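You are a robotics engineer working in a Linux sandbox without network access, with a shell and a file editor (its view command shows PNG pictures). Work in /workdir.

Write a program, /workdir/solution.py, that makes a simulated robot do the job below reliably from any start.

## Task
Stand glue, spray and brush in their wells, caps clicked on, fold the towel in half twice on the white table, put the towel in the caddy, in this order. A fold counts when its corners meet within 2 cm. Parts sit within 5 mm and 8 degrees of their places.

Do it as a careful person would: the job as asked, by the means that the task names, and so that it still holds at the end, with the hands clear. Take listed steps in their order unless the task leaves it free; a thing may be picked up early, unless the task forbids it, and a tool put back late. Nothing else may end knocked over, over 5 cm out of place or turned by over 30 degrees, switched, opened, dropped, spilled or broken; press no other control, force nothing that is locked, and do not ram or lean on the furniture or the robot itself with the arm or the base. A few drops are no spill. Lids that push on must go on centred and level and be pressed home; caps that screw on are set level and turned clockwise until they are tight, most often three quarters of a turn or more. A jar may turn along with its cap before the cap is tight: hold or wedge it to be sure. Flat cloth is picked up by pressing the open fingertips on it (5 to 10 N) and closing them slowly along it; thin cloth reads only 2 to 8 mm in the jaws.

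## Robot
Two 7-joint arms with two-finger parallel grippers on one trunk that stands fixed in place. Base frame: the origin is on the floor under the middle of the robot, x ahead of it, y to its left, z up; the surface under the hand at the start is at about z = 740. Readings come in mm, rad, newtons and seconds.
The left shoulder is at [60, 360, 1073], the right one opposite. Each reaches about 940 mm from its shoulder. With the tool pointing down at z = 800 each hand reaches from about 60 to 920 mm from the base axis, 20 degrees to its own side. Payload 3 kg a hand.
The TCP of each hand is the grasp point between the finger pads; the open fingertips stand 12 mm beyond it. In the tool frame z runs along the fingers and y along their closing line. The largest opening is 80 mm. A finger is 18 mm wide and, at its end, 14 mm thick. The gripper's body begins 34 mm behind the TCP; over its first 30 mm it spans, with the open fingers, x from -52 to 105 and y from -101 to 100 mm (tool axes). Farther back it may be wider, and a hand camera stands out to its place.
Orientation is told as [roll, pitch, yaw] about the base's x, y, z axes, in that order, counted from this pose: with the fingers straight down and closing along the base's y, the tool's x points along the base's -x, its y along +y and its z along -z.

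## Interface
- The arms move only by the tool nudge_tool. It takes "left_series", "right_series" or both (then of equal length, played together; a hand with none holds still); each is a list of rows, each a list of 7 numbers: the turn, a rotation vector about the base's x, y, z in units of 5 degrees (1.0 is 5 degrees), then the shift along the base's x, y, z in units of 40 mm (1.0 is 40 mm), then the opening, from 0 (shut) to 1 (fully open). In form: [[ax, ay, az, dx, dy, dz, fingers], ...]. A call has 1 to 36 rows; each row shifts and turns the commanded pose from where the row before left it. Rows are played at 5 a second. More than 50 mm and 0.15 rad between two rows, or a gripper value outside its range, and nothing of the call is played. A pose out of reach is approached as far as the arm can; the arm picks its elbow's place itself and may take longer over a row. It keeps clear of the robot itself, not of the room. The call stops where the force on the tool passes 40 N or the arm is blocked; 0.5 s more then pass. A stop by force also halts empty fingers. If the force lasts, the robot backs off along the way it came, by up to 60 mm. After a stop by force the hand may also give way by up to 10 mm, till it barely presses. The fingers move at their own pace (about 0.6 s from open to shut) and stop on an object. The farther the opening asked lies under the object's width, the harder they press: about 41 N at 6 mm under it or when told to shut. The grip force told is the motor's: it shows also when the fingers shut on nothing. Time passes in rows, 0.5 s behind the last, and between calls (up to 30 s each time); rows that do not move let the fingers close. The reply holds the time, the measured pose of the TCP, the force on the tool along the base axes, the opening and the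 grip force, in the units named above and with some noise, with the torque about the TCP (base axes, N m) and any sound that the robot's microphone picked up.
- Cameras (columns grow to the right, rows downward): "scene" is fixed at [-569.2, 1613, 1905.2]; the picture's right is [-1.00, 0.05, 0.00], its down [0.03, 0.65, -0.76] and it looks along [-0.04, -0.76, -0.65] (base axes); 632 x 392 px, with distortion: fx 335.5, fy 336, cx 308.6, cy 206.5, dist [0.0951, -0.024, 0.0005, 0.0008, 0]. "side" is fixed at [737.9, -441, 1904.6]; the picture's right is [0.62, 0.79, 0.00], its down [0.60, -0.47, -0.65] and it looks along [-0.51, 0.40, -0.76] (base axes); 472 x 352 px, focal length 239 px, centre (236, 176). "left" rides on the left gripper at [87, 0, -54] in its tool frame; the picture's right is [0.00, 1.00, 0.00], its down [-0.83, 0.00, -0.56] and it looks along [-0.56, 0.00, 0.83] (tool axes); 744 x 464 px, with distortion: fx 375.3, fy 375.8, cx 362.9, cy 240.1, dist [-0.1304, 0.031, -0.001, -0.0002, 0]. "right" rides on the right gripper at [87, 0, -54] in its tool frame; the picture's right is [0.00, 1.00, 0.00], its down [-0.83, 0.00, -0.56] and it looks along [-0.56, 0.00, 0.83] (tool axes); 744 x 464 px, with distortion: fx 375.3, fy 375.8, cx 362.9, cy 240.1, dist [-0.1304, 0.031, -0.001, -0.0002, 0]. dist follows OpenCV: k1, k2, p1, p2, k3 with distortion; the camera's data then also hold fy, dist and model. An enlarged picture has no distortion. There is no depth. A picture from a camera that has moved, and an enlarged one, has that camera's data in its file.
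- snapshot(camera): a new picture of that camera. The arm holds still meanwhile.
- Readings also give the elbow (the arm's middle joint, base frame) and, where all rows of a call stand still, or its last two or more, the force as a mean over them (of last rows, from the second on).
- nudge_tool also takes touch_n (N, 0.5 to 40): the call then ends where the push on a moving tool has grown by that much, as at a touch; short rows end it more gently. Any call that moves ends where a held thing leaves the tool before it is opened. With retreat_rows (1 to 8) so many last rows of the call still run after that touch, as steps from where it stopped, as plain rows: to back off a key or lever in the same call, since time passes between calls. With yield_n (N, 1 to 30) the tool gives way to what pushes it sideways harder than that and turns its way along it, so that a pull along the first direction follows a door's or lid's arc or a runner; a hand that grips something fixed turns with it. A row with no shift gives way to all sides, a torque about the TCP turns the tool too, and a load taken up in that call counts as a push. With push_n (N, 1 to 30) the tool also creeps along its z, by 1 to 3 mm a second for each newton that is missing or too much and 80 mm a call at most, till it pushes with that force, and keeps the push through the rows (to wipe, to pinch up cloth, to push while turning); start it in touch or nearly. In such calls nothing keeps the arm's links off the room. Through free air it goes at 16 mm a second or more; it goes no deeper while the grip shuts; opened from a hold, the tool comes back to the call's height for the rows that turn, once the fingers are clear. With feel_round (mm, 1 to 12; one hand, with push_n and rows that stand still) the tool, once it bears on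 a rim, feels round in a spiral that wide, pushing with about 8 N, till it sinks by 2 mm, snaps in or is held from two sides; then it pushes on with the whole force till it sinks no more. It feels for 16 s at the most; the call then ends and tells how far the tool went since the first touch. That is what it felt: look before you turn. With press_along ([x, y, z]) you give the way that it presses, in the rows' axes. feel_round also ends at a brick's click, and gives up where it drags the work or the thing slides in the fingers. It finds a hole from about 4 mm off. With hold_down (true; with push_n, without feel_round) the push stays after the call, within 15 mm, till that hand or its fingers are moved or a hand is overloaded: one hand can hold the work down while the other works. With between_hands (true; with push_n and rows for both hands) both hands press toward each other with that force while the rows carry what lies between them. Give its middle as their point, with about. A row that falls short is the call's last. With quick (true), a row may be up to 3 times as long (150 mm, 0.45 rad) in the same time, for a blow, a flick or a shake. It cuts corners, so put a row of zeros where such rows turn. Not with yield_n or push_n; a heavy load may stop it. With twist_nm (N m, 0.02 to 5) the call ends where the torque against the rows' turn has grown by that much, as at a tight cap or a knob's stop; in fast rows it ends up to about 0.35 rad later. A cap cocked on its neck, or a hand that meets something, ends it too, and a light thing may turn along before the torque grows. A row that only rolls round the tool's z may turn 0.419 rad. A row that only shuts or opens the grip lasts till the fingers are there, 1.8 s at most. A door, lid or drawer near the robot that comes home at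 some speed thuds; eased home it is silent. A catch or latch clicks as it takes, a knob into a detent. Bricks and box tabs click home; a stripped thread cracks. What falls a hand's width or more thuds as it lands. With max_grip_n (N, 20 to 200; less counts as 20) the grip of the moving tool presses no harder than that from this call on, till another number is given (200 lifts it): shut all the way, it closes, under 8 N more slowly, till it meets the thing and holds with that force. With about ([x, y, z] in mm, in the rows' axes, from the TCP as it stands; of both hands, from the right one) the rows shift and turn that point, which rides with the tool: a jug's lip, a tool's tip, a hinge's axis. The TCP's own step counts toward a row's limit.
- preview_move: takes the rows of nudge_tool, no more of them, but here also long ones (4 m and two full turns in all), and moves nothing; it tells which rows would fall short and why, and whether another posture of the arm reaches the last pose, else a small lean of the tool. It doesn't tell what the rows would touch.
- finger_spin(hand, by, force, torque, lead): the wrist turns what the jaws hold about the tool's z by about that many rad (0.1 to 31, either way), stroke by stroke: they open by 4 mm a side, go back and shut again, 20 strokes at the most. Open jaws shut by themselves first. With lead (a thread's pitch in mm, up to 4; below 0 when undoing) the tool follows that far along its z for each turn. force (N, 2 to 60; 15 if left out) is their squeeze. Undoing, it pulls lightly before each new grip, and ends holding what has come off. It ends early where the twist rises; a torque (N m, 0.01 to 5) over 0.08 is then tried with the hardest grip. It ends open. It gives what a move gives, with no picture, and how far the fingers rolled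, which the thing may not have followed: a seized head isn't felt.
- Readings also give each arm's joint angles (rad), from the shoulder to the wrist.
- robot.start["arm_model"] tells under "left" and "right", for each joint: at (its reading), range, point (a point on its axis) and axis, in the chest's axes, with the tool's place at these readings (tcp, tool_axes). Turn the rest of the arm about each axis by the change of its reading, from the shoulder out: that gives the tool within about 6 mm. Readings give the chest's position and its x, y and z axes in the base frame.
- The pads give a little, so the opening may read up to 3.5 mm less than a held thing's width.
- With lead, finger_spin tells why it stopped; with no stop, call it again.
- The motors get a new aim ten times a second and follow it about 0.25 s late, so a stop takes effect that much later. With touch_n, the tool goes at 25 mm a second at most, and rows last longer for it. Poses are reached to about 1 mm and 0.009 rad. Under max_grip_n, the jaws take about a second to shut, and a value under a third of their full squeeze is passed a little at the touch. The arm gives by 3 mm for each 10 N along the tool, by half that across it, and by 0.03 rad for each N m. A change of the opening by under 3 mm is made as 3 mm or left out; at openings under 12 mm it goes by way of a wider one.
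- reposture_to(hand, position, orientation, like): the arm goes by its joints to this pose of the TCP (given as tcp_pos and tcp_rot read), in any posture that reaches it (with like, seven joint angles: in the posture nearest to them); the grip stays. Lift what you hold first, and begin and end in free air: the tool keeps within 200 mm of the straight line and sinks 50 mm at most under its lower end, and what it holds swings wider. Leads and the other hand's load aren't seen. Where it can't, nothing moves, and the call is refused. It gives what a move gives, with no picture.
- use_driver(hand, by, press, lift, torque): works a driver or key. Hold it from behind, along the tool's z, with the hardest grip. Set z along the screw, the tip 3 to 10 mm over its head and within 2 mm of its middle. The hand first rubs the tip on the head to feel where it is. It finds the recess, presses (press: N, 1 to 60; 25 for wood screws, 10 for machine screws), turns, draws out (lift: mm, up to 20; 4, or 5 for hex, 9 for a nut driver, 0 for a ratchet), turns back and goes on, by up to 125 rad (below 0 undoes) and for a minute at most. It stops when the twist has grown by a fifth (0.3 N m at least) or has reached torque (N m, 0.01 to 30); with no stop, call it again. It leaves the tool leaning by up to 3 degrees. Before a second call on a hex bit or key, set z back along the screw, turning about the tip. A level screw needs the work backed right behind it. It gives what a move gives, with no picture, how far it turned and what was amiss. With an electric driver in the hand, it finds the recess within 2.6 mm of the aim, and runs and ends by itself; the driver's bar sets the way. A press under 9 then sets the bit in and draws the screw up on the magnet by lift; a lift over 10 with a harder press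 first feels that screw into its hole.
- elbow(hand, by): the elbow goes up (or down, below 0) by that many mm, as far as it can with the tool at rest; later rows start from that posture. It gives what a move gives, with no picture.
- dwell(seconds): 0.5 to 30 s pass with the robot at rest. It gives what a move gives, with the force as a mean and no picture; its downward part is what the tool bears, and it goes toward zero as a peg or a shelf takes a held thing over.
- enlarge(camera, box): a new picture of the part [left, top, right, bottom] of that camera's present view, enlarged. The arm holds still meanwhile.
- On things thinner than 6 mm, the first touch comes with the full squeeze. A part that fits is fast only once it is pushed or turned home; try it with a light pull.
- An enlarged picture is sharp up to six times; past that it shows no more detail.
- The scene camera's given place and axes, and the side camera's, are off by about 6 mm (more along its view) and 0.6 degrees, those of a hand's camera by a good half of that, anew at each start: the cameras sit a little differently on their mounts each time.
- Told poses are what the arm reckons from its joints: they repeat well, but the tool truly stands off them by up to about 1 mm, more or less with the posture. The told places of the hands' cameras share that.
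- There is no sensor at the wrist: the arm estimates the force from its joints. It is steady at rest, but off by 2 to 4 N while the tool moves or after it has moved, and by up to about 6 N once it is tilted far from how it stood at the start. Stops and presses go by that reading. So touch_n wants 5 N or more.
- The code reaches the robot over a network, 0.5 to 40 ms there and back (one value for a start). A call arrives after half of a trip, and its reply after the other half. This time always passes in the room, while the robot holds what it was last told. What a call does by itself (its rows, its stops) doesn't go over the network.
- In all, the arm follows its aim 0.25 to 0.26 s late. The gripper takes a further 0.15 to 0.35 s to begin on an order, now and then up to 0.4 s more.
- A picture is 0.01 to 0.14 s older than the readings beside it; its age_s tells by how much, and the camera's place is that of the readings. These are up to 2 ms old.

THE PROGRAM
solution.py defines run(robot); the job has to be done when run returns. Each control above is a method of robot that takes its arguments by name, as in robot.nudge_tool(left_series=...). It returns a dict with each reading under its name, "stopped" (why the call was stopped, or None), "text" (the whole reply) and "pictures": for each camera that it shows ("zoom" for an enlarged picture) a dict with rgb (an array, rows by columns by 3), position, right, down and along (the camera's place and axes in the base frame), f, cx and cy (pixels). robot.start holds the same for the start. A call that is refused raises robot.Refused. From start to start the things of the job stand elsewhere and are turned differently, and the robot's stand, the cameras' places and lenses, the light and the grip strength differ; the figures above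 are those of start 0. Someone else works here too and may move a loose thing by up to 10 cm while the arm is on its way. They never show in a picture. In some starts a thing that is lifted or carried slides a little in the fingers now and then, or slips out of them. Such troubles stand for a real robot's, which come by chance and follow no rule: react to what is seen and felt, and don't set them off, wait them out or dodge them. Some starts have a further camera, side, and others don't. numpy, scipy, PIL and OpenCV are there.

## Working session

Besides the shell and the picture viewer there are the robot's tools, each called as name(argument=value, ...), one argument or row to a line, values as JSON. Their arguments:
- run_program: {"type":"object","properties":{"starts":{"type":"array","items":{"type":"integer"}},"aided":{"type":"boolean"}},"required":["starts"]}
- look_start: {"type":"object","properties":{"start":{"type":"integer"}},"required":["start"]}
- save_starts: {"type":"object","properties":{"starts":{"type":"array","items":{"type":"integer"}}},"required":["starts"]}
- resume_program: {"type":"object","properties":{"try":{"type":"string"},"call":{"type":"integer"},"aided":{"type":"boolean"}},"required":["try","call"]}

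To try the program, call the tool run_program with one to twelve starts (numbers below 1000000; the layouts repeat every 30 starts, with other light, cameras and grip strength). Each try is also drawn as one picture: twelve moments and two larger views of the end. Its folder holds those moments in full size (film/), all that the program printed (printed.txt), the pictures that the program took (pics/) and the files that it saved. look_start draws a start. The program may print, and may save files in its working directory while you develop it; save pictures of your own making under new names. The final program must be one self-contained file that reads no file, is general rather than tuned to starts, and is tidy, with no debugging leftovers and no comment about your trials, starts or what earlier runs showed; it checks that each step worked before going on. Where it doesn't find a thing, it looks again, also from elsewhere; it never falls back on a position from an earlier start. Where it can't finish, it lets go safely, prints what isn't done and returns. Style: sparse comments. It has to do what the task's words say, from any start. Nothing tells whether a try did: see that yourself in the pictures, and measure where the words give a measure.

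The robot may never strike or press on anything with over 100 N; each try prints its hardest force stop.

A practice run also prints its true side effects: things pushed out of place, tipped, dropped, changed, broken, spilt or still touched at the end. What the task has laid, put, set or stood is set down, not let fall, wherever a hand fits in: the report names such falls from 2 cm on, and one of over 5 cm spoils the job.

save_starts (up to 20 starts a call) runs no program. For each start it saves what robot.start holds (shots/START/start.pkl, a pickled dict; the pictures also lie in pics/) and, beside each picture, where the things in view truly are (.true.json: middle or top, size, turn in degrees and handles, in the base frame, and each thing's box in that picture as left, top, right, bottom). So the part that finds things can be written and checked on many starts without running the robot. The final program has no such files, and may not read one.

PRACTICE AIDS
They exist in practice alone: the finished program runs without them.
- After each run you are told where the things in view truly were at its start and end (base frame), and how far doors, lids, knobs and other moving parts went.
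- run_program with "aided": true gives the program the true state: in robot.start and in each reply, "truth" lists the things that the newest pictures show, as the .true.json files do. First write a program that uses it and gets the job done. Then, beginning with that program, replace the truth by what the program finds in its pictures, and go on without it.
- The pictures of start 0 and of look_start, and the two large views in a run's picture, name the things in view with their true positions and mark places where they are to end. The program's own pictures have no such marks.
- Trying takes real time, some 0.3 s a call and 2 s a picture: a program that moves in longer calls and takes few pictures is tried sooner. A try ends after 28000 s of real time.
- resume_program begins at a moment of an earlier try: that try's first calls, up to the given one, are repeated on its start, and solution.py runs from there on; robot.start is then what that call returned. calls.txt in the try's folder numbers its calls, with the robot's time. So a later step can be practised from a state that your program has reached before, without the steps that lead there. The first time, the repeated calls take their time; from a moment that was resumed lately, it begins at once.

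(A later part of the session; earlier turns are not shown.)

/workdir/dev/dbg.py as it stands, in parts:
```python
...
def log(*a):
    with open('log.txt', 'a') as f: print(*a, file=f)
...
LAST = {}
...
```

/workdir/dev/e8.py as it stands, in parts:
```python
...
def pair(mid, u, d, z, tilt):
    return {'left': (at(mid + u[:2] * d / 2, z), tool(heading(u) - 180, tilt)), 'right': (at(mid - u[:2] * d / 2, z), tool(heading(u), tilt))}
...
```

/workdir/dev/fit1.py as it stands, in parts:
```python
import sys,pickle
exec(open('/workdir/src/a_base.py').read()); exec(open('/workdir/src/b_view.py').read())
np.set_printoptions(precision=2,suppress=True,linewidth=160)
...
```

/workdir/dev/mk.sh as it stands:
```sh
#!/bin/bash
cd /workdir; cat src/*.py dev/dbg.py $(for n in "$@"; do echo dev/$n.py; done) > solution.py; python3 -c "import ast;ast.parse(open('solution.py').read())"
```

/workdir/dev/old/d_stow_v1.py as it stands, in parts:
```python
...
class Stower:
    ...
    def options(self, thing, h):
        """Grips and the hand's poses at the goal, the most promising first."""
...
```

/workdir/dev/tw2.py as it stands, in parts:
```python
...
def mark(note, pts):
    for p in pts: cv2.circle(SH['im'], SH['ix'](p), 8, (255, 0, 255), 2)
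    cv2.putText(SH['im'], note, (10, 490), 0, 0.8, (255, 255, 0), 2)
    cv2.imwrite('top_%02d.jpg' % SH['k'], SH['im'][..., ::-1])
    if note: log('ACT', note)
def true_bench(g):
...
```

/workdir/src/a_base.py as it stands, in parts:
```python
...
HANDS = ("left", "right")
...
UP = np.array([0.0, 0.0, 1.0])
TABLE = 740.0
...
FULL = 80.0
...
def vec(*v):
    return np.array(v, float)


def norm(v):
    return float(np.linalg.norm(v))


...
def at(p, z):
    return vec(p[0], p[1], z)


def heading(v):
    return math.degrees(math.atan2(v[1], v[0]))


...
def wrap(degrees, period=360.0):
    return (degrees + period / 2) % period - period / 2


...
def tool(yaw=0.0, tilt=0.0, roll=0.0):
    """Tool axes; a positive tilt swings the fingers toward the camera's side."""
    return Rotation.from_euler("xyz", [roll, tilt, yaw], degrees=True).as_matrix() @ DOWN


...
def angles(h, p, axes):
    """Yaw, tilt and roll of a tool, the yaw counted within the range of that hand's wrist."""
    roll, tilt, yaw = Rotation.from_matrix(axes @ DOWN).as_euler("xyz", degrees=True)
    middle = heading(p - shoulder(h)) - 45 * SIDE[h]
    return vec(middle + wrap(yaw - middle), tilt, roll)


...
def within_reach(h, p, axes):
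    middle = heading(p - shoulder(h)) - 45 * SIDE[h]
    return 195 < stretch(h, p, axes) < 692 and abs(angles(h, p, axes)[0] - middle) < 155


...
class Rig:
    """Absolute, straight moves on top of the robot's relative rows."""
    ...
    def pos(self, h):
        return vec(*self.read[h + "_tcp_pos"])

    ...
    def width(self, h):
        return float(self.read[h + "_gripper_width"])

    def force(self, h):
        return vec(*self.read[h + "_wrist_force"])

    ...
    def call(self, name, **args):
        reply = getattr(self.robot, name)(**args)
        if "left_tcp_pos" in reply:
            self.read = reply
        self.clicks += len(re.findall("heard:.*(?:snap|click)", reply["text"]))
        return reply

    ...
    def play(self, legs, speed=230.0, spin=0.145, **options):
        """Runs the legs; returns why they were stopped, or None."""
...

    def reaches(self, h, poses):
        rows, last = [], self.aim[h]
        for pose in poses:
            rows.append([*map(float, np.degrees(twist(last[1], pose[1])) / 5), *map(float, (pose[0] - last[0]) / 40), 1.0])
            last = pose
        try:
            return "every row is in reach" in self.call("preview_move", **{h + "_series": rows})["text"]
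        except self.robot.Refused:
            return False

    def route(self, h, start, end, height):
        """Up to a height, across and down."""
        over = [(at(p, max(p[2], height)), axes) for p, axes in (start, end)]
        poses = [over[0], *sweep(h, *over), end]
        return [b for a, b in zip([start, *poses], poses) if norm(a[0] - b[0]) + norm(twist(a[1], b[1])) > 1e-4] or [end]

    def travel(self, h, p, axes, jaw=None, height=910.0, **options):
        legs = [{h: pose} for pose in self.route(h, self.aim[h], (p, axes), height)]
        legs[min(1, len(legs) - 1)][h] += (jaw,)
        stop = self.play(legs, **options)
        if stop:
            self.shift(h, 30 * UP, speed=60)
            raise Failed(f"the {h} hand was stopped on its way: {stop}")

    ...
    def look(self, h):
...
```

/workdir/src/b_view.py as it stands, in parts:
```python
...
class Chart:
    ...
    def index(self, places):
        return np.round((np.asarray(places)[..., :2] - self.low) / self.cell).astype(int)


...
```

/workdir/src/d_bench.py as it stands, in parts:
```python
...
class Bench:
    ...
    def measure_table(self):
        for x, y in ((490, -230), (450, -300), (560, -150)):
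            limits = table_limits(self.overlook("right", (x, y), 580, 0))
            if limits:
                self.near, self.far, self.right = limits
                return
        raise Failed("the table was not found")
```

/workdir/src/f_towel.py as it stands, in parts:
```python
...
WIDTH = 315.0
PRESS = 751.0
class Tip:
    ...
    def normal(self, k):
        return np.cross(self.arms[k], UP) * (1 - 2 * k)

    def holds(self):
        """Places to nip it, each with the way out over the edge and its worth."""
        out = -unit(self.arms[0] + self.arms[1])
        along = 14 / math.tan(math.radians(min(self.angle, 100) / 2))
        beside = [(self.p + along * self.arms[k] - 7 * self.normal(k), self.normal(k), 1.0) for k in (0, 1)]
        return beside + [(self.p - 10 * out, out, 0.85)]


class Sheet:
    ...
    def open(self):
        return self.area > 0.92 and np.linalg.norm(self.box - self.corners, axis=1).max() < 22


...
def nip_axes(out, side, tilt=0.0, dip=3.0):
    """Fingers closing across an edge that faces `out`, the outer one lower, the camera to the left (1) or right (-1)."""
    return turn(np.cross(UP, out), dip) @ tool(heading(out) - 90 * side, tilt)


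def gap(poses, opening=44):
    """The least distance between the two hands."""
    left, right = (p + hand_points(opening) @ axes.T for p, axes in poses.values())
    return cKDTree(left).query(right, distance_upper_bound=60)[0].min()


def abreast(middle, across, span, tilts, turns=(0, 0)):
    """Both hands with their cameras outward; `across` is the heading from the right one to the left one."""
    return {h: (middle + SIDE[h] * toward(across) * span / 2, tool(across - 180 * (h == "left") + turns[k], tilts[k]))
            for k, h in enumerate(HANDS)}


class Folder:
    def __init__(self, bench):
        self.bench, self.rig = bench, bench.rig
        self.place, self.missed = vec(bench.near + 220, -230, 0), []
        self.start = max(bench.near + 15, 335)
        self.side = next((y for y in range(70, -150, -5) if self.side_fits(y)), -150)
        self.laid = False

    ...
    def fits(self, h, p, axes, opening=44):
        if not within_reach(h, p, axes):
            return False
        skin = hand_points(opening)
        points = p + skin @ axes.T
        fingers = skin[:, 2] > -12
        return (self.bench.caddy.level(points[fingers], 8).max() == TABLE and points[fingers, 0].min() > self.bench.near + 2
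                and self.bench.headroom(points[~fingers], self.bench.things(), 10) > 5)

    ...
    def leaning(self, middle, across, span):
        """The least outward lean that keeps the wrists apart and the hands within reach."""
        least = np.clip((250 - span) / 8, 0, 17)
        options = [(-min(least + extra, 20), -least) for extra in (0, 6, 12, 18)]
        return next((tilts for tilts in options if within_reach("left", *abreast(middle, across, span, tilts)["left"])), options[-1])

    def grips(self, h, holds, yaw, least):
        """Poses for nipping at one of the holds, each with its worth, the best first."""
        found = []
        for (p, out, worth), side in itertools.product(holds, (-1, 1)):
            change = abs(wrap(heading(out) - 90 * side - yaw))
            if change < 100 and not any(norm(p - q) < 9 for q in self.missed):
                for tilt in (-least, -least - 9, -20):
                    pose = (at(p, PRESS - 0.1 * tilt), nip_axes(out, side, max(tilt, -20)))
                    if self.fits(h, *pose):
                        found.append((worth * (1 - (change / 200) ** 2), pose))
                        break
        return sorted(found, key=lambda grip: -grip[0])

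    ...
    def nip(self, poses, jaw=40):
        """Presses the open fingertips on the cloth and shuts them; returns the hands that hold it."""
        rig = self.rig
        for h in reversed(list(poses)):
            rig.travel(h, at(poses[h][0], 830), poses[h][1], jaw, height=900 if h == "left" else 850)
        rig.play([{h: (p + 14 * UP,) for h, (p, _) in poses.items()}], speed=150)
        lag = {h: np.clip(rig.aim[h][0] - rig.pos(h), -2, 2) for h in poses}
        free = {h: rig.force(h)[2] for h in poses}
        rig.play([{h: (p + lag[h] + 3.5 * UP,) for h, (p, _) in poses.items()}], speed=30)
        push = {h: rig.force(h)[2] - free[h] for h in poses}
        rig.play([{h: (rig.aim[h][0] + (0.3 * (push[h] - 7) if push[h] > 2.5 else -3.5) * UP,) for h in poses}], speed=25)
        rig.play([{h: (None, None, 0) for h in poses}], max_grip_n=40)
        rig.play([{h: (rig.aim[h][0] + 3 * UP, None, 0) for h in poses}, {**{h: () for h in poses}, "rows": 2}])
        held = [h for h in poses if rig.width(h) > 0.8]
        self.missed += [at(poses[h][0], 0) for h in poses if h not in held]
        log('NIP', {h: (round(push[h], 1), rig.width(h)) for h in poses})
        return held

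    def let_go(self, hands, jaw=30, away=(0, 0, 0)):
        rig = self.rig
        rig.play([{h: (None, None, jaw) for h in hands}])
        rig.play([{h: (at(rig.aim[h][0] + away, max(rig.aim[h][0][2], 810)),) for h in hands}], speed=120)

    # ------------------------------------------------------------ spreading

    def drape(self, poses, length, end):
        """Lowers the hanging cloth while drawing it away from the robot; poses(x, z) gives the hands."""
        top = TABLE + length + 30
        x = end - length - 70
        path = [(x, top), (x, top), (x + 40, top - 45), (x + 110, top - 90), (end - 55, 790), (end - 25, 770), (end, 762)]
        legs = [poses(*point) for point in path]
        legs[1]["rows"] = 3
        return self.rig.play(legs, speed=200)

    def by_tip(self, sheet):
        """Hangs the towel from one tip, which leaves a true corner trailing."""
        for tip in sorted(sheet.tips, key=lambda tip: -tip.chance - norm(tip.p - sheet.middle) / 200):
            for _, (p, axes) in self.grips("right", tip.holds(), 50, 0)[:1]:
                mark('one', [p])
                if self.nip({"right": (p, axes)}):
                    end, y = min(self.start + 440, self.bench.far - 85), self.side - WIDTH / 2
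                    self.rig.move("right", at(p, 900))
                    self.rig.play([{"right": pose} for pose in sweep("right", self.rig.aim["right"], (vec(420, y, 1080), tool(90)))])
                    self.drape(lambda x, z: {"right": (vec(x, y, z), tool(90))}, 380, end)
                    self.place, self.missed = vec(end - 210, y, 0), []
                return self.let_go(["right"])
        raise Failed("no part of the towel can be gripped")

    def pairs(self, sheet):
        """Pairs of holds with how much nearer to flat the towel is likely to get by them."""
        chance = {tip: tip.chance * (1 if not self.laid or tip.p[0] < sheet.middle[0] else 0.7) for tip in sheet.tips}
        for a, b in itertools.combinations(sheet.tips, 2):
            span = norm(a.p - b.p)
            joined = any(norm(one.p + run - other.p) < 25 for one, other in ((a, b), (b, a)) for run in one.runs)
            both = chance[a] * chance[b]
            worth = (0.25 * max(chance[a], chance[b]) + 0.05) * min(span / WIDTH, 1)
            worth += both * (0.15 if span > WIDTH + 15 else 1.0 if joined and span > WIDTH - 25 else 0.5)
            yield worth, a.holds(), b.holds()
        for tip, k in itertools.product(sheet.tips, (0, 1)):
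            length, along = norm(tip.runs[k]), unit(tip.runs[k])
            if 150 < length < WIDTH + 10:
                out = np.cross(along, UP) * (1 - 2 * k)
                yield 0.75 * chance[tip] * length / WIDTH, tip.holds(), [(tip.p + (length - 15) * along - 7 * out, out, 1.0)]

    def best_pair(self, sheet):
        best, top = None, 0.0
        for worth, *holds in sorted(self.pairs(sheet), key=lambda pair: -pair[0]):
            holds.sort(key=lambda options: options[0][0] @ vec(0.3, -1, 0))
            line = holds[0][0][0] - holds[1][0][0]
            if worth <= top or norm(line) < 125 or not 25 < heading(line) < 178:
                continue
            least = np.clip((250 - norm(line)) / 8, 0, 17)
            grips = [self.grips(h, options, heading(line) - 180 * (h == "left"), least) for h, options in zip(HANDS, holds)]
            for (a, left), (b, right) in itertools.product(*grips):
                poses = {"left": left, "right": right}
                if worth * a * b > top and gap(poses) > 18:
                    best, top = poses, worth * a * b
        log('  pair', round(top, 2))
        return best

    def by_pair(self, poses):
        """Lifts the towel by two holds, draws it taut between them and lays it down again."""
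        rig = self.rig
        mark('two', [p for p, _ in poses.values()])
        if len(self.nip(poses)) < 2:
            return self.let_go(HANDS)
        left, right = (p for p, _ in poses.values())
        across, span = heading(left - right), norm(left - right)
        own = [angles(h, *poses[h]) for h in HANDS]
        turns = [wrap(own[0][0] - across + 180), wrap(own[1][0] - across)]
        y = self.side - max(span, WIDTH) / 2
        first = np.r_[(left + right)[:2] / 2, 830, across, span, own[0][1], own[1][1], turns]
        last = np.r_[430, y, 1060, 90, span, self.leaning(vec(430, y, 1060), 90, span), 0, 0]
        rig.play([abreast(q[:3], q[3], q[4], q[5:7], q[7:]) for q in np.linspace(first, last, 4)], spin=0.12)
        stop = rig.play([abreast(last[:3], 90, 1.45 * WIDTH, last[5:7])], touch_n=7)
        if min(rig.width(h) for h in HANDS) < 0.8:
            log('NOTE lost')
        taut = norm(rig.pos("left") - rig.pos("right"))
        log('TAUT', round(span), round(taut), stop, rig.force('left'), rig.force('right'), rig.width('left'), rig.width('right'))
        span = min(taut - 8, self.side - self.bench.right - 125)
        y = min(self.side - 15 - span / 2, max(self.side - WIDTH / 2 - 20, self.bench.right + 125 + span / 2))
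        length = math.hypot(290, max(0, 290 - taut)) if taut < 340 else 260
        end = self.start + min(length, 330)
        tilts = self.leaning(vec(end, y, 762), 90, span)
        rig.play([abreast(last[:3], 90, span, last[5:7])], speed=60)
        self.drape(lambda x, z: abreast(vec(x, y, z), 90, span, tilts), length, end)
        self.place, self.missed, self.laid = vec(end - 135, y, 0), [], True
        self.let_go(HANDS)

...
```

```bash
cd /workdir && python3 - <<'E'
p='src/a_base.py'; s=open(p).read()
s=s.replace("return 195 < stretch","return 218 < stretch")
a=s.index("    def reaches(self, h, poses):"); b=s.index("    def route(self")
s=s[:a]+'''    def can(self, legs):
        """Whether the arms could play the legs."""
        rows = self.rows(legs, 1e5, 10)
        try:
            return "every row is in reach" in self.call("preview_move", **{h + "_series": r for h, r in rows.items()})["text"]
        except self.robot.Refused:
            return False

    def reaches(self, h, poses):
        return self.can([{h: pose} for pose in poses])

'''+s[b:]
open(p,'w').write(s)

p='src/f_towel.py'; s=open(p).read()
s=s.replace('''        along = 14 / math.tan(math.radians(min(self.angle, 100) / 2))
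        beside = [(self.p + along * self.arms[k] - 7 * self.normal(k), self.normal(k), 1.0) for k in (0, 1)]
        return beside + [(self.p - 10 * out, out, 0.85)]''','''        along = 16 / math.tan(math.radians(min(self.angle, 100) / 2))
        beside = [(self.p + along * self.arms[k], self.normal(k), 1.0) for k in (0, 1)]
        return beside + [(self.p - 4 * out, out, 0.85)]''')
s=s.replace("(tip.p + (length - 15) * along - 7 * out, out, 1.0)","(tip.p + (length - 15) * along, out, 1.0)")
s=s.replace("max(bench.near + 15, 335)","max(bench.near + 20, 372)")
s=s.replace('''            if change < 100 and not any(norm(p - q) < 9 for q in self.missed):
                for tilt in (-least, -least - 9, -20):
                    pose = (at(p, PRESS - 0.1 * tilt), nip_axes(out, side, max(tilt, -20)))
                    if self.fits(h, *pose):''','''            if change < 100:
                for tilt in (-least, -least - 9, -20):
                    pose = (at(p - X[h + 'in'] * out, PRESS - 0.1 * tilt), nip_axes(out, side, max(tilt, -20), X[h + 'dip']))
                    if self.fits(h, *pose):''')
s=s.replace("        if not within_reach(h, p, axes):\n            return False","        if not (within_reach(h, p, axes) and within_reach(h, at(p, 860), axes)):\n            return False")
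a=s.index("        rig.play([{h: (None, None, 0) for h in poses}], max_grip_n=40)"); b=s.index("        held = [h for h")
s=s[:a]+'''        before = {h: round(rig.force(h)[2] - free[h], 1) for h in poses}
        if X['style'] == 'fast':
            rig.play([{h: (None, None, 0) for h in poses}], max_grip_n=40)
        elif X['style'] == 'slow':
            rig.play([{**{h: (None, None, 0) for h in poses}, "rows": 6, "slow": True}], max_grip_n=40)
        else:
            rig.play([{**{h: () for h in poses}, "rows": 3}, {**{h: (None, None, 0) for h in poses}, "rows": 6, "slow": True}], push_n=7, max_grip_n=40)
        rig.play([{h: (rig.aim[h][0] + 3 * UP, None, 0) for h in poses}, {**{h: () for h in poses}, "rows": 2}])
        niplog(rig, poses, before)
'''+s[b:]
s=s.replace("        log('NIP', {h: (round(push[h], 1), rig.width(h)) for h in poses})\n","")
a=s.index("    def let_go("); b=s.index("    def by_tip(")
s=s[:a]+'''    def let_go(self, hands, jaw=30, away=(0, 0, 0)):
        rig = self.rig
        rig.play([{h: (None, None, jaw) for h in hands}])
        rig.play([{h: (rig.aim[h][0] + away,) for h in hands},
                  {h: (at(rig.aim[h][0] + away, max(rig.aim[h][0][2], 810)),) for h in hands}], speed=100)

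    # ------------------------------------------------------------ spreading

    def drape(self, poses, length, end):
        """Lowers the hanging cloth while drawing it away from the robot; poses(x, z) gives the hands."""
        top = TABLE + length + 25
        x = max(end - length - 110, 280)
        if X['drape'] == 'calm':
            legs = [poses(x + 30, top) | {"speed": 140}, poses(x, top) | {"speed": 50}, poses(x, top) | {"rows": 4}]
        else:
            legs = [poses(x + 100, top + 5) | {"speed": 140}, poses(x + 100, top + 5) | {"rows": 4}, poses(x, top + 5) | {"speed": 250}]
        path = [(x + 40, top - 30), (x + 130, top - 50), (end - 55, 790), (end - 25, 770), (end, 760)]
        return self.rig.play(legs + [poses(*point) for point in path], speed=220)

'''+s[b:]
a=s.index("    def best_pair("); b=s.index("        stop = rig.play([abreast(last[:3], 90, 1.45")
s=s[:a]+'''    def best_pair(self, sheet):
        rig, found = self.rig, []
        for worth, *holds in sorted(self.pairs(sheet), key=lambda pair: -pair[0]):
            holds.sort(key=lambda options: options[0][0] @ vec(0.3, -1, 0))
            line = holds[0][0][0] - holds[1][0][0]
            if norm(line) > 125 and 25 < heading(line) < 178:
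                least = np.clip((250 - norm(line)) / 8, 0, 17)
                grips = [self.grips(h, options, heading(line) - 180 * (h == "left"), least) for h, options in zip(HANDS, holds)]
                both = [(worth * a * b, {"left": left, "right": right}) for (a, left), (b, right) in itertools.product(*grips)]
                found += sorted((pair for pair in both if gap(pair[1]) > 18), key=lambda pair: -pair[0])[:3]
        for worth, poses in sorted(found, key=lambda pair: -pair[0])[:20]:
            legs = [{h: pose} for h in HANDS[::-1] for pose in rig.route(h, rig.aim[h], (at(poses[h][0], 830), poses[h][1]), 890)]
            if rig.can(legs + [poses] + self.hoist(poses)):
                log('  pair', round(worth, 2))
                return poses
        return None

    def hoist(self, poses):
        """Legs that lift both hands from their holds to side by side over the free part of the table."""
        left, right = (p for p, _ in poses.values())
        across, span = heading(left - right), norm(left - right)
        own = [angles(h, *poses[h]) for h in HANDS]
        middle = vec(430, self.side - max(span, WIDTH) / 2, 1060)
        first = np.r_[(left + right)[:2] / 2, 830, across, span, own[0][1], own[1][1],
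                      wrap(own[0][0] - across + 180), wrap(own[1][0] - across)]
        last = np.r_[middle, 90, span, self.leaning(middle, 90, span), 0, 0]
        return [abreast(q[:3], q[3], q[4], q[5:7], q[7:]) for q in np.linspace(first, last, 4)]

    def by_pair(self, poses):
        """Lifts the towel by two holds, draws it taut between them and lays it down again."""
        rig = self.rig
        mark('two', [p for p, _ in poses.values()])
        if len(self.nip(poses)) < 2:
            return self.let_go(HANDS)
        rig.play(self.hoist(poses), spin=0.12)
        middle, span = (rig.aim["left"][0] + rig.aim["right"][0]) / 2, norm(rig.aim["left"][0] - rig.aim["right"][0])
        last = np.r_[middle, 90, span, self.leaning(middle, 90, span)]
'''+s[b:]
s=s.replace("height=900 if h == \"left\" else 850","height=890")
s=s.replace("        span = min(taut - 8,","        bitelog(rig)\n        span = min(taut - 8,")
s=s.replace('''        length = math.hypot(290, max(0, 290 - taut)) if taut < 340 else 260
        end = self.start + min(length, 330)''','''        length = math.hypot(300, max(0, 290 - taut)) if taut < 340 else 260
        end = self.start + min(length - 10, 320)''')
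s=s.replace("        self.let_go(HANDS)\n\n    def spread","        self.let_go(HANDS, away=(X['away'], 0, 0))\n\n    def spread")
open(p,'w').write(s)
E
cat > dev/e24.py <<'E'
import random, json
X = {}
def near_corner(p):
    c = np.array(LAST['towel']['own_corners']); k = np.linalg.norm(c[:, :2] - p[:2], axis=1).argmin(); return c[k]
def niplog(rig, poses, before):
    for h, (p, axes) in poses.items():
        c = near_corner(p)
        log('NIPD', json.dumps(dict(h=h, style=X['style'], inset=X[h + 'in'], dip=X[h + 'dip'], F=float(before[h]), w=rig.width(h), d=round(norm((c - p)[:2])), cz=c[2] - 740, area=X['area'], p=p.round().tolist(), ang=angles(h, p, axes).round().tolist())))
def bitelog(rig):
    rig.call('snapshot', camera='left'); c = np.array(LAST['towel']['own_corners'])
    log('BITE', [(c[np.linalg.norm(c - rig.pos(h), axis=1).argmin()] - rig.pos(h)).round().tolist() for h in HANDS], 'low', np.sort(c[:, 2])[:2], 'z', rig.pos('left')[2])
def run(robot):
    g = Rig(robot); b = true_bench(g); random.seed(int(1000 * b.caddy.pose[0] + b.caddy.pose[1]))
    g.travel('left', vec(430, 280, 1000), tool(-90), FULL, height=930)
    b.measure_table(); f = Folder(b); log('LANE', f.side, f.start)
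    for k in range(12):
        s = f.look()
        X.update(style=random.choice(['fast', 'slow', 'push']), drape=random.choice(['calm', 'swing']), away=random.choice([0, 30]), area=round(s.area, 2))
        for h in HANDS: X.update({h + 'in': random.choice([6, 12, 18, 26]), h + 'dip': random.choice([0, 1.5, 3])})
        log('X', X)
        try:
            poses = f.best_pair(s)
            f.by_pair(poses) if poses else f.by_tip(s)
        except Failed as e: log('FAILED', e); break
    f.look()
E
dev/mk.sh tw2 e24
```

```text
(no output)
```

run_program(
  starts=[0,1,2,3,4,5,8,9,13,17],
  aided=true,
)

```text
start 0: the program ran to its end; ended at 412 s after 217 calls; force stops 2, the hardest at 40 N; side effects: none; picture: runs/033_start0/film.png
truly, at the start (base frame, mm): glue stick middle [535.0, 191.0, 786.0], turned 7.0 degrees; bed spray middle [413.0, 177.0, 792.0], turned 7.0 degrees; nozzle brush middle [487.0, 67.0, 752.0], turned 97.0 degrees; glue cap middle [421.0, 117.0, 757.0], turned 7.0 degrees; spray cap middle [542.0, 132.0, 760.0], turned 7.0 degrees; towel middle [480.0, -156.0, 765.0], its own corners [[434.0, -187.0, 760.0], [498.0, -250.0, 758.0], [407.0, -207.0, 741.0], [508.0, -67.0, 741.0]], 18% lying open; white table top [646.0, -183.0, 740.0], turned -90.0 degrees; caddy top [480.0, 129.0, 744.0], turned 7.0 degrees; caddy middle [476.0, 159.0, 756.0], turned 7.0 degrees; box leaflet middle [935.0, 157.0, 873.0], turned -90.0 degrees; fan carrier middle [636.0, 639.0, 764.0], turned 0.0 degrees
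truly, at the end (base frame, mm): glue stick middle [535.0, 191.0, 786.0], turned 7.0 degrees; bed spray middle [413.0, 177.0, 792.0], turned 7.0 degrees; nozzle brush middle [487.0, 67.0, 752.0], turned 97.0 degrees; glue cap middle [421.0, 117.0, 757.0], turned 7.0 degrees; spray cap middle [542.0, 132.0, 760.0], turned 7.0 degrees; towel middle [540.0, -197.0, 742.0], its own corners [[395.0, -31.0, 744.0], [377.0, -342.0, 744.0], [635.0, -360.0, 746.0], [647.0, -55.0, 747.0]], 91% lying open; white table top [646.0, -183.0, 740.0], turned -90.0 degrees; caddy top [480.0, 129.0, 744.0], turned 7.0 degrees; caddy middle [476.0, 159.0, 756.0], turned 7.0 degrees

start 1: the program ran to its end; ended at 451 s after 221 calls; force stops 0; side effects: none; picture: runs/033_start1/film.png
truly, at the start (base frame, mm): glue stick middle [380.0, 237.0, 786.0], turned 127.0 degrees; bed spray middle [453.0, 139.0, 792.0], turned 127.0 degrees; nozzle brush middle [512.0, 257.0, 752.0], turned -143.0 degrees; glue cap middle [501.0, 175.0, 757.0], turned 127.0 degrees; spray cap middle [428.0, 273.0, 760.0], turned 127.0 degrees; towel middle [453.0, -236.0, 766.0], its own corners [[401.0, -241.0, 749.0], [463.0, -329.0, 748.0], [393.0, -293.0, 767.0], [478.0, -121.0, 741.0]], 20% lying open; white table top [646.0, -233.0, 740.0], turned -90.0 degrees; caddy top [461.0, 220.0, 744.0], turned 127.0 degrees; fan carrier middle [636.0, 589.0, 764.0], turned 0.0 degrees; caddy middle [437.0, 202.0, 756.0], turned 127.0 degrees
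truly, at the end (base frame, mm): glue stick middle [380.0, 237.0, 786.0], turned 127.0 degrees; bed spray middle [453.0, 139.0, 792.0], turned 127.0 degrees; nozzle brush middle [512.0, 257.0, 752.0], turned -143.0 degrees; glue cap middle [501.0, 175.0, 757.0], turned 127.0 degrees; spray cap middle [428.0, 273.0, 760.0], turned 127.0 degrees; towel middle [593.0, -300.0, 745.0], its own corners [[683.0, -89.0, 746.0], [674.0, -370.0, 751.0], [438.0, -351.0, 784.0], [681.0, -395.0, 757.0]], 46% lying open; white table top [646.0, -233.0, 740.0], turned -90.0 degrees; caddy top [461.0, 220.0, 744.0], turned 127.0 degrees; caddy middle [437.0, 202.0, 756.0], turned 127.0 degrees; fan carrier middle [636.0, 589.0, 764.0], turned 0.0 degrees

start 2: the program ran to its end; ended at 424 s after 208 calls; force stops 0; side effects: none; picture: runs/033_start2/film.png
truly, at the start (base frame, mm): glue stick middle [455.0, 82.0, 786.0], turned -133.0 degrees; bed spray middle [538.0, 171.0, 792.0], turned -133.0 degrees; nozzle brush middle [412.0, 208.0, 752.0], turned -43.0 degrees; glue cap middle [495.0, 212.0, 757.0], turned -133.0 degrees; spray cap middle [411.0, 123.0, 760.0], turned -133.0 degrees; towel middle [454.0, -276.0, 763.0], its own corners [[396.0, -277.0, 752.0], [459.0, -368.0, 749.0], [410.0, -301.0, 795.0], [470.0, -143.0, 741.0]], 25% lying open; white table top [646.0, -333.0, 740.0], turned -90.0 degrees; caddy top [457.0, 165.0, 744.0], turned -133.0 degrees; caddy middle [479.0, 144.0, 756.0], turned -133.0 degrees; fan carrier middle [636.0, 489.0, 764.0], turned 0.0 degrees; winder leaflet middle [935.0, -443.0, 873.0], turned -90.0 degrees; box leaflet middle [935.0, 7.0, 873.0], turned -90.0 degrees
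truly, at the end (base frame, mm): glue stick middle [455.0, 82.0, 786.0], turned -133.0 degrees; bed spray middle [538.0, 171.0, 792.0], turned -133.0 degrees; nozzle brush middle [412.0, 208.0, 752.0], turned -43.0 degrees; glue cap middle [495.0, 212.0, 757.0], turned -133.0 degrees; spray cap middle [411.0, 123.0, 760.0], turned -133.0 degrees; towel middle [586.0, -344.0, 749.0], its own corners [[683.0, -250.0, 743.0], [390.0, -285.0, 741.0], [612.0, -421.0, 741.0], [671.0, -398.0, 762.0]], 52% lying open; white table top [646.0, -333.0, 740.0], turned -90.0 degrees; caddy top [457.0, 165.0, 744.0], turned -133.0 degrees; caddy middle [479.0, 144.0, 756.0], turned -133.0 degrees; fan carrier middle [636.0, 489.0, 764.0], turned 0.0 degrees

start 3: the program ran to its end; ended at 464 s after 213 calls; force stops 1, the hardest at 40 N; side effects: none; picture: runs/033_start3/film.png
truly, at the start (base frame, mm): glue stick middle [478.0, 104.0, 786.0], turned 8.0 degrees; bed spray middle [357.0, 88.0, 792.0], turned 8.0 degrees; nozzle brush middle [432.0, -21.0, 752.0], turned 98.0 degrees; spray cap middle [486.0, 45.0, 760.0], turned 8.0 degrees; towel middle [467.0, -154.0, 767.0], its own corners [[417.0, -163.0, 741.0], [473.0, -250.0, 748.0], [400.0, -206.0, 777.0], [476.0, -37.0, 745.0]], 20% lying open; white table top [646.0, -233.0, 740.0], turned -90.0 degrees; caddy top [424.0, 41.0, 744.0], turned 8.0 degrees; caddy middle [420.0, 71.0, 756.0], turned 8.0 degrees; fan carrier middle [636.0, 589.0, 764.0], turned 0.0 degrees
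truly, at the end (base frame, mm): glue stick middle [478.0, 104.0, 786.0], turned 8.0 degrees; bed spray middle [357.0, 88.0, 792.0], turned 8.0 degrees; nozzle brush middle [432.0, -21.0, 752.0], turned 98.0 degrees; glue cap middle [365.0, 29.0, 757.0], turned 8.0 degrees; spray cap middle [486.0, 45.0, 760.0], turned 8.0 degrees; towel middle [601.0, -287.0, 745.0], its own corners [[577.0, -219.0, 747.0], [700.0, -462.0, 752.0], [417.0, -358.0, 744.0], [579.0, -145.0, 741.0]], 66% lying open; white table top [646.0, -233.0, 740.0], turned -90.0 degrees; caddy top [424.0, 41.0, 744.0], turned 8.0 degrees; caddy middle [420.0, 71.0, 756.0], turned 8.0 degrees; fan carrier middle [636.0, 589.0, 764.0], turned 0.0 degrees

start 4: the program ran to its end; ended at 460 s after 219 calls; force stops 2, the hardest at 45 N; side effects: none; picture: runs/033_start4/film.png
truly, at the start (base frame, mm): glue stick middle [444.0, 26.0, 786.0], turned -97.0 degrees; bed spray middle [459.0, 147.0, 792.0], turned -97.0 degrees; nozzle brush middle [335.0, 102.0, 752.0], turned -7.0 degrees; spray cap middle [384.0, 33.0, 760.0], turned -97.0 degrees; towel middle [459.0, -289.0, 765.0], its own corners [[409.0, -304.0, 744.0], [484.0, -377.0, 757.0], [405.0, -321.0, 810.0], [448.0, -155.0, 741.0]], 23% lying open; white table top [646.0, -333.0, 740.0], turned -90.0 degrees; caddy top [397.0, 94.0, 744.0], turned -97.0 degrees; fan carrier middle [636.0, 489.0, 764.0], turned 0.0 degrees; caddy middle [427.0, 90.0, 756.0], turned -97.0 degrees
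truly, at the end (base frame, mm): glue stick middle [444.0, 26.0, 786.0], turned -97.0 degrees; bed spray middle [459.0, 147.0, 792.0], turned -97.0 degrees; nozzle brush middle [335.0, 102.0, 752.0], turned -7.0 degrees; glue cap middle [400.0, 154.0, 757.0], turned -97.0 degrees; spray cap middle [384.0, 33.0, 760.0], turned -97.0 degrees; towel middle [573.0, -362.0, 746.0], its own corners [[459.0, -524.0, 744.0], [682.0, -486.0, 744.0], [674.0, -219.0, 763.0], [486.0, -221.0, 742.0]], 70% lying open; white table top [646.0, -333.0, 740.0], turned -90.0 degrees; caddy top [397.0, 94.0, 744.0], turned -97.0 degrees; caddy middle [427.0, 90.0, 756.0], turned -97.0 degrees; fan carrier middle [636.0, 489.0, 764.0], turned 0.0 degrees

start 5: the program ran to its end; ended at 364 s after 197 calls; force stops 2, the hardest at 40 N; side effects: none; picture: runs/033_start5/film.png
truly, at the start (base frame, mm): glue stick middle [456.0, 385.0, 786.0], turned 141.0 degrees; bed spray middle [551.0, 309.0, 792.0], turned 141.0 degrees; nozzle brush middle [578.0, 438.0, 752.0], turned -129.0 degrees; glue cap middle [589.0, 356.0, 757.0], turned 141.0 degrees; spray cap middle [493.0, 432.0, 760.0], turned 141.0 degrees; towel middle [531.0, -126.0, 766.0], its own corners [[486.0, -145.0, 741.0], [560.0, -223.0, 745.0], [467.0, -179.0, 744.0], [519.0, -8.0, 741.0]], 19% lying open; white table top [696.0, -183.0, 740.0], turned -90.0 degrees; caddy top [539.0, 390.0, 744.0], turned 141.0 degrees; caddy middle [520.0, 366.0, 756.0], turned 141.0 degrees; fan carrier middle [686.0, 639.0, 764.0], turned 0.0 degrees
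truly, at the end (base frame, mm): glue stick middle [456.0, 385.0, 786.0], turned 141.0 degrees; bed spray middle [551.0, 309.0, 792.0], turned 141.0 degrees; nozzle brush middle [578.0, 438.0, 752.0], turned -129.0 degrees; glue cap middle [589.0, 356.0, 757.0], turned 141.0 degrees; spray cap middle [493.0, 432.0, 760.0], turned 141.0 degrees; towel middle [543.0, -110.0, 743.0], its own corners [[690.0, 51.0, 749.0], [382.0, 39.0, 741.0], [397.0, -274.0, 741.0], [678.0, -244.0, 741.0]], 92% lying open; white table top [696.0, -183.0, 740.0], turned -90.0 degrees; caddy top [539.0, 390.0, 744.0], turned 141.0 degrees; caddy middle [520.0, 366.0, 756.0], turned 141.0 degrees

start 8: the program ran to its end; ended at 463 s after 211 calls; force stops 1, the hardest at 40 N; side effects: none; picture: runs/033_start8/film.png
truly, at the start (base frame, mm): glue stick middle [691.0, 80.0, 786.0], turned 1.0 degrees; bed spray middle [569.0, 79.0, 792.0], turned 1.0 degrees; nozzle brush middle [629.0, -39.0, 752.0], turned 91.0 degrees; glue cap middle [569.0, 19.0, 757.0], turned 1.0 degrees; spray cap middle [691.0, 20.0, 760.0], turned 1.0 degrees; towel middle [586.0, -267.0, 765.0], its own corners [[542.0, -280.0, 743.0], [613.0, -358.0, 742.0], [523.0, -287.0, 752.0], [606.0, -137.0, 741.0]], 20% lying open; white table top [746.0, -283.0, 740.0], turned -90.0 degrees; caddy top [629.0, 24.0, 744.0], turned 1.0 degrees; caddy middle [629.0, 54.0, 756.0], turned 1.0 degrees; fan carrier middle [736.0, 539.0, 764.0], turned 0.0 degrees
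truly, at the end (base frame, mm): glue stick middle [691.0, 80.0, 786.0], turned 1.0 degrees; bed spray middle [569.0, 79.0, 792.0], turned 1.0 degrees; nozzle brush middle [629.0, -39.0, 752.0], turned 91.0 degrees; glue cap middle [569.0, 19.0, 757.0], turned 1.0 degrees; spray cap middle [691.0, 20.0, 760.0], turned 1.0 degrees; towel middle [541.0, -294.0, 742.0], its own corners [[700.0, -441.0, 743.0], [392.0, -454.0, 741.0], [385.0, -143.0, 741.0], [677.0, -146.0, 752.0]], 95% lying open; white table top [746.0, -283.0, 740.0], turned -90.0 degrees; caddy top [629.0, 24.0, 744.0], turned 1.0 degrees; caddy middle [629.0, 54.0, 756.0], turned 1.0 degrees

start 9: the program ran to its end; ended at 384 s after 201 calls; force stops 0; side effects: none; picture: runs/033_start9/film.png
truly, at the start (base frame, mm): glue stick middle [428.0, 334.0, 786.0], turned 85.0 degrees; bed spray middle [416.0, 213.0, 792.0], turned 85.0 degrees; nozzle brush middle [539.0, 261.0, 752.0], turned 175.0 degrees; glue cap middle [476.0, 207.0, 757.0], turned 85.0 degrees; spray cap middle [488.0, 329.0, 760.0], turned 85.0 degrees; towel middle [431.0, -160.0, 764.0], its own corners [[383.0, -165.0, 742.0], [428.0, -270.0, 750.0], [426.0, -155.0, 794.0], [471.0, -30.0, 741.0]], 25% lying open; white table top [646.0, -183.0, 740.0], turned -90.0 degrees; caddy top [477.0, 267.0, 744.0], turned 85.0 degrees; caddy middle [447.0, 270.0, 756.0], turned 85.0 degrees; fan carrier middle [636.0, 639.0, 764.0], turned 0.0 degrees; winder leaflet middle [935.0, -293.0, 873.0], turned -90.0 degrees; box leaflet middle [935.0, 157.0, 873.0], turned -90.0 degrees
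truly, at the end (base frame, mm): glue stick middle [428.0, 334.0, 786.0], turned 85.0 degrees; bed spray middle [416.0, 213.0, 792.0], turned 85.0 degrees; nozzle brush middle [539.0, 261.0, 752.0], turned 175.0 degrees; glue cap middle [476.0, 207.0, 757.0], turned 85.0 degrees; spray cap middle [488.0, 329.0, 760.0], turned 85.0 degrees; towel middle [537.0, -115.0, 742.0], its own corners [[687.0, -269.0, 755.0], [382.0, -273.0, 741.0], [381.0, 40.0, 741.0], [674.0, 39.0, 758.0]], 97% lying open; white table top [646.0, -183.0, 740.0], turned -90.0 degrees; caddy top [477.0, 267.0, 744.0], turned 85.0 degrees; caddy middle [447.0, 270.0, 756.0], turned 85.0 degrees

start 13: the program ran to its end; ended at 394 s after 206 calls; force stops 2, the hardest at 40 N; side effects: none; picture: runs/033_start13/film.png
truly, at the start (base frame, mm): glue stick middle [467.0, 252.0, 786.0], turned -21.0 degrees; bed spray middle [353.0, 296.0, 792.0], turned -21.0 degrees; nozzle brush middle [366.0, 164.0, 752.0], turned 69.0 degrees; glue cap middle [331.0, 240.0, 757.0], turned -21.0 degrees; spray cap middle [445.0, 196.0, 760.0], turned -21.0 degrees; towel middle [480.0, -170.0, 768.0], its own corners [[430.0, -198.0, 741.0], [503.0, -256.0, 760.0], [416.0, -216.0, 782.0], [475.0, -48.0, 741.0]], 18% lying open; white table top [646.0, -134.0, 740.0], turned -90.0 degrees; caddy top [389.0, 223.0, 744.0], turned -21.0 degrees; caddy middle [400.0, 251.0, 756.0], turned -21.0 degrees
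truly, at the end (base frame, mm): glue stick middle [467.0, 252.0, 786.0], turned -21.0 degrees; bed spray middle [353.0, 296.0, 792.0], turned -21.0 degrees; nozzle brush middle [366.0, 164.0, 752.0], turned 69.0 degrees; glue cap middle [331.0, 240.0, 757.0], turned -21.0 degrees; spray cap middle [445.0, 196.0, 760.0], turned -21.0 degrees; towel middle [551.0, -106.0, 744.0], its own corners [[452.0, -151.0, 741.0], [372.0, -202.0, 751.0], [676.0, -259.0, 743.0], [717.0, 0.0, 745.0]], 68% lying open; white table top [646.0, -134.0, 740.0], turned -90.0 degrees; caddy top [389.0, 223.0, 744.0], turned -21.0 degrees; caddy middle [400.0, 251.0, 756.0], turned -21.0 degrees

start 17: the program ran to its end; ended at 467 s after 223 calls; force stops 5, the hardest at 66 N; side effects: none; picture: runs/033_start17/film.png
truly, at the start (base frame, mm): glue stick middle [558.0, 129.0, 786.0], turned 156.0 degrees; bed spray middle [669.0, 79.0, 792.0], turned 156.0 degrees; nozzle brush middle [664.0, 211.0, 752.0], turned -114.0 degrees; glue cap middle [694.0, 133.0, 757.0], turned 156.0 degrees; spray cap middle [583.0, 184.0, 760.0], turned 156.0 degrees; towel middle [550.0, -275.0, 766.0], its own corners [[497.0, -282.0, 744.0], [554.0, -375.0, 748.0], [475.0, -305.0, 762.0], [602.0, -170.0, 741.0]], 19% lying open; white table top [746.0, -283.0, 740.0], turned -90.0 degrees; caddy top [637.0, 154.0, 744.0], turned 156.0 degrees; caddy middle [625.0, 126.0, 756.0], turned 156.0 degrees
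truly, at the end (base frame, mm): glue stick middle [558.0, 129.0, 786.0], turned 156.0 degrees; bed spray middle [669.0, 79.0, 792.0], turned 156.0 degrees; nozzle brush middle [664.0, 211.0, 752.0], turned -114.0 degrees; glue cap middle [694.0, 133.0, 757.0], turned 156.0 degrees; spray cap middle [583.0, 184.0, 760.0], turned 156.0 degrees; towel middle [590.0, -436.0, 754.0], its own corners [[598.0, -585.0, 741.0], [644.0, -442.0, 749.0], [425.0, -398.0, 741.0], [603.0, -429.0, 755.0]], 27% lying open; white table top [746.0, -283.0, 740.0], turned -90.0 degrees; caddy top [637.0, 154.0, 744.0], turned 156.0 degrees; caddy middle [625.0, 126.0, 756.0], turned 156.0 degrees
```

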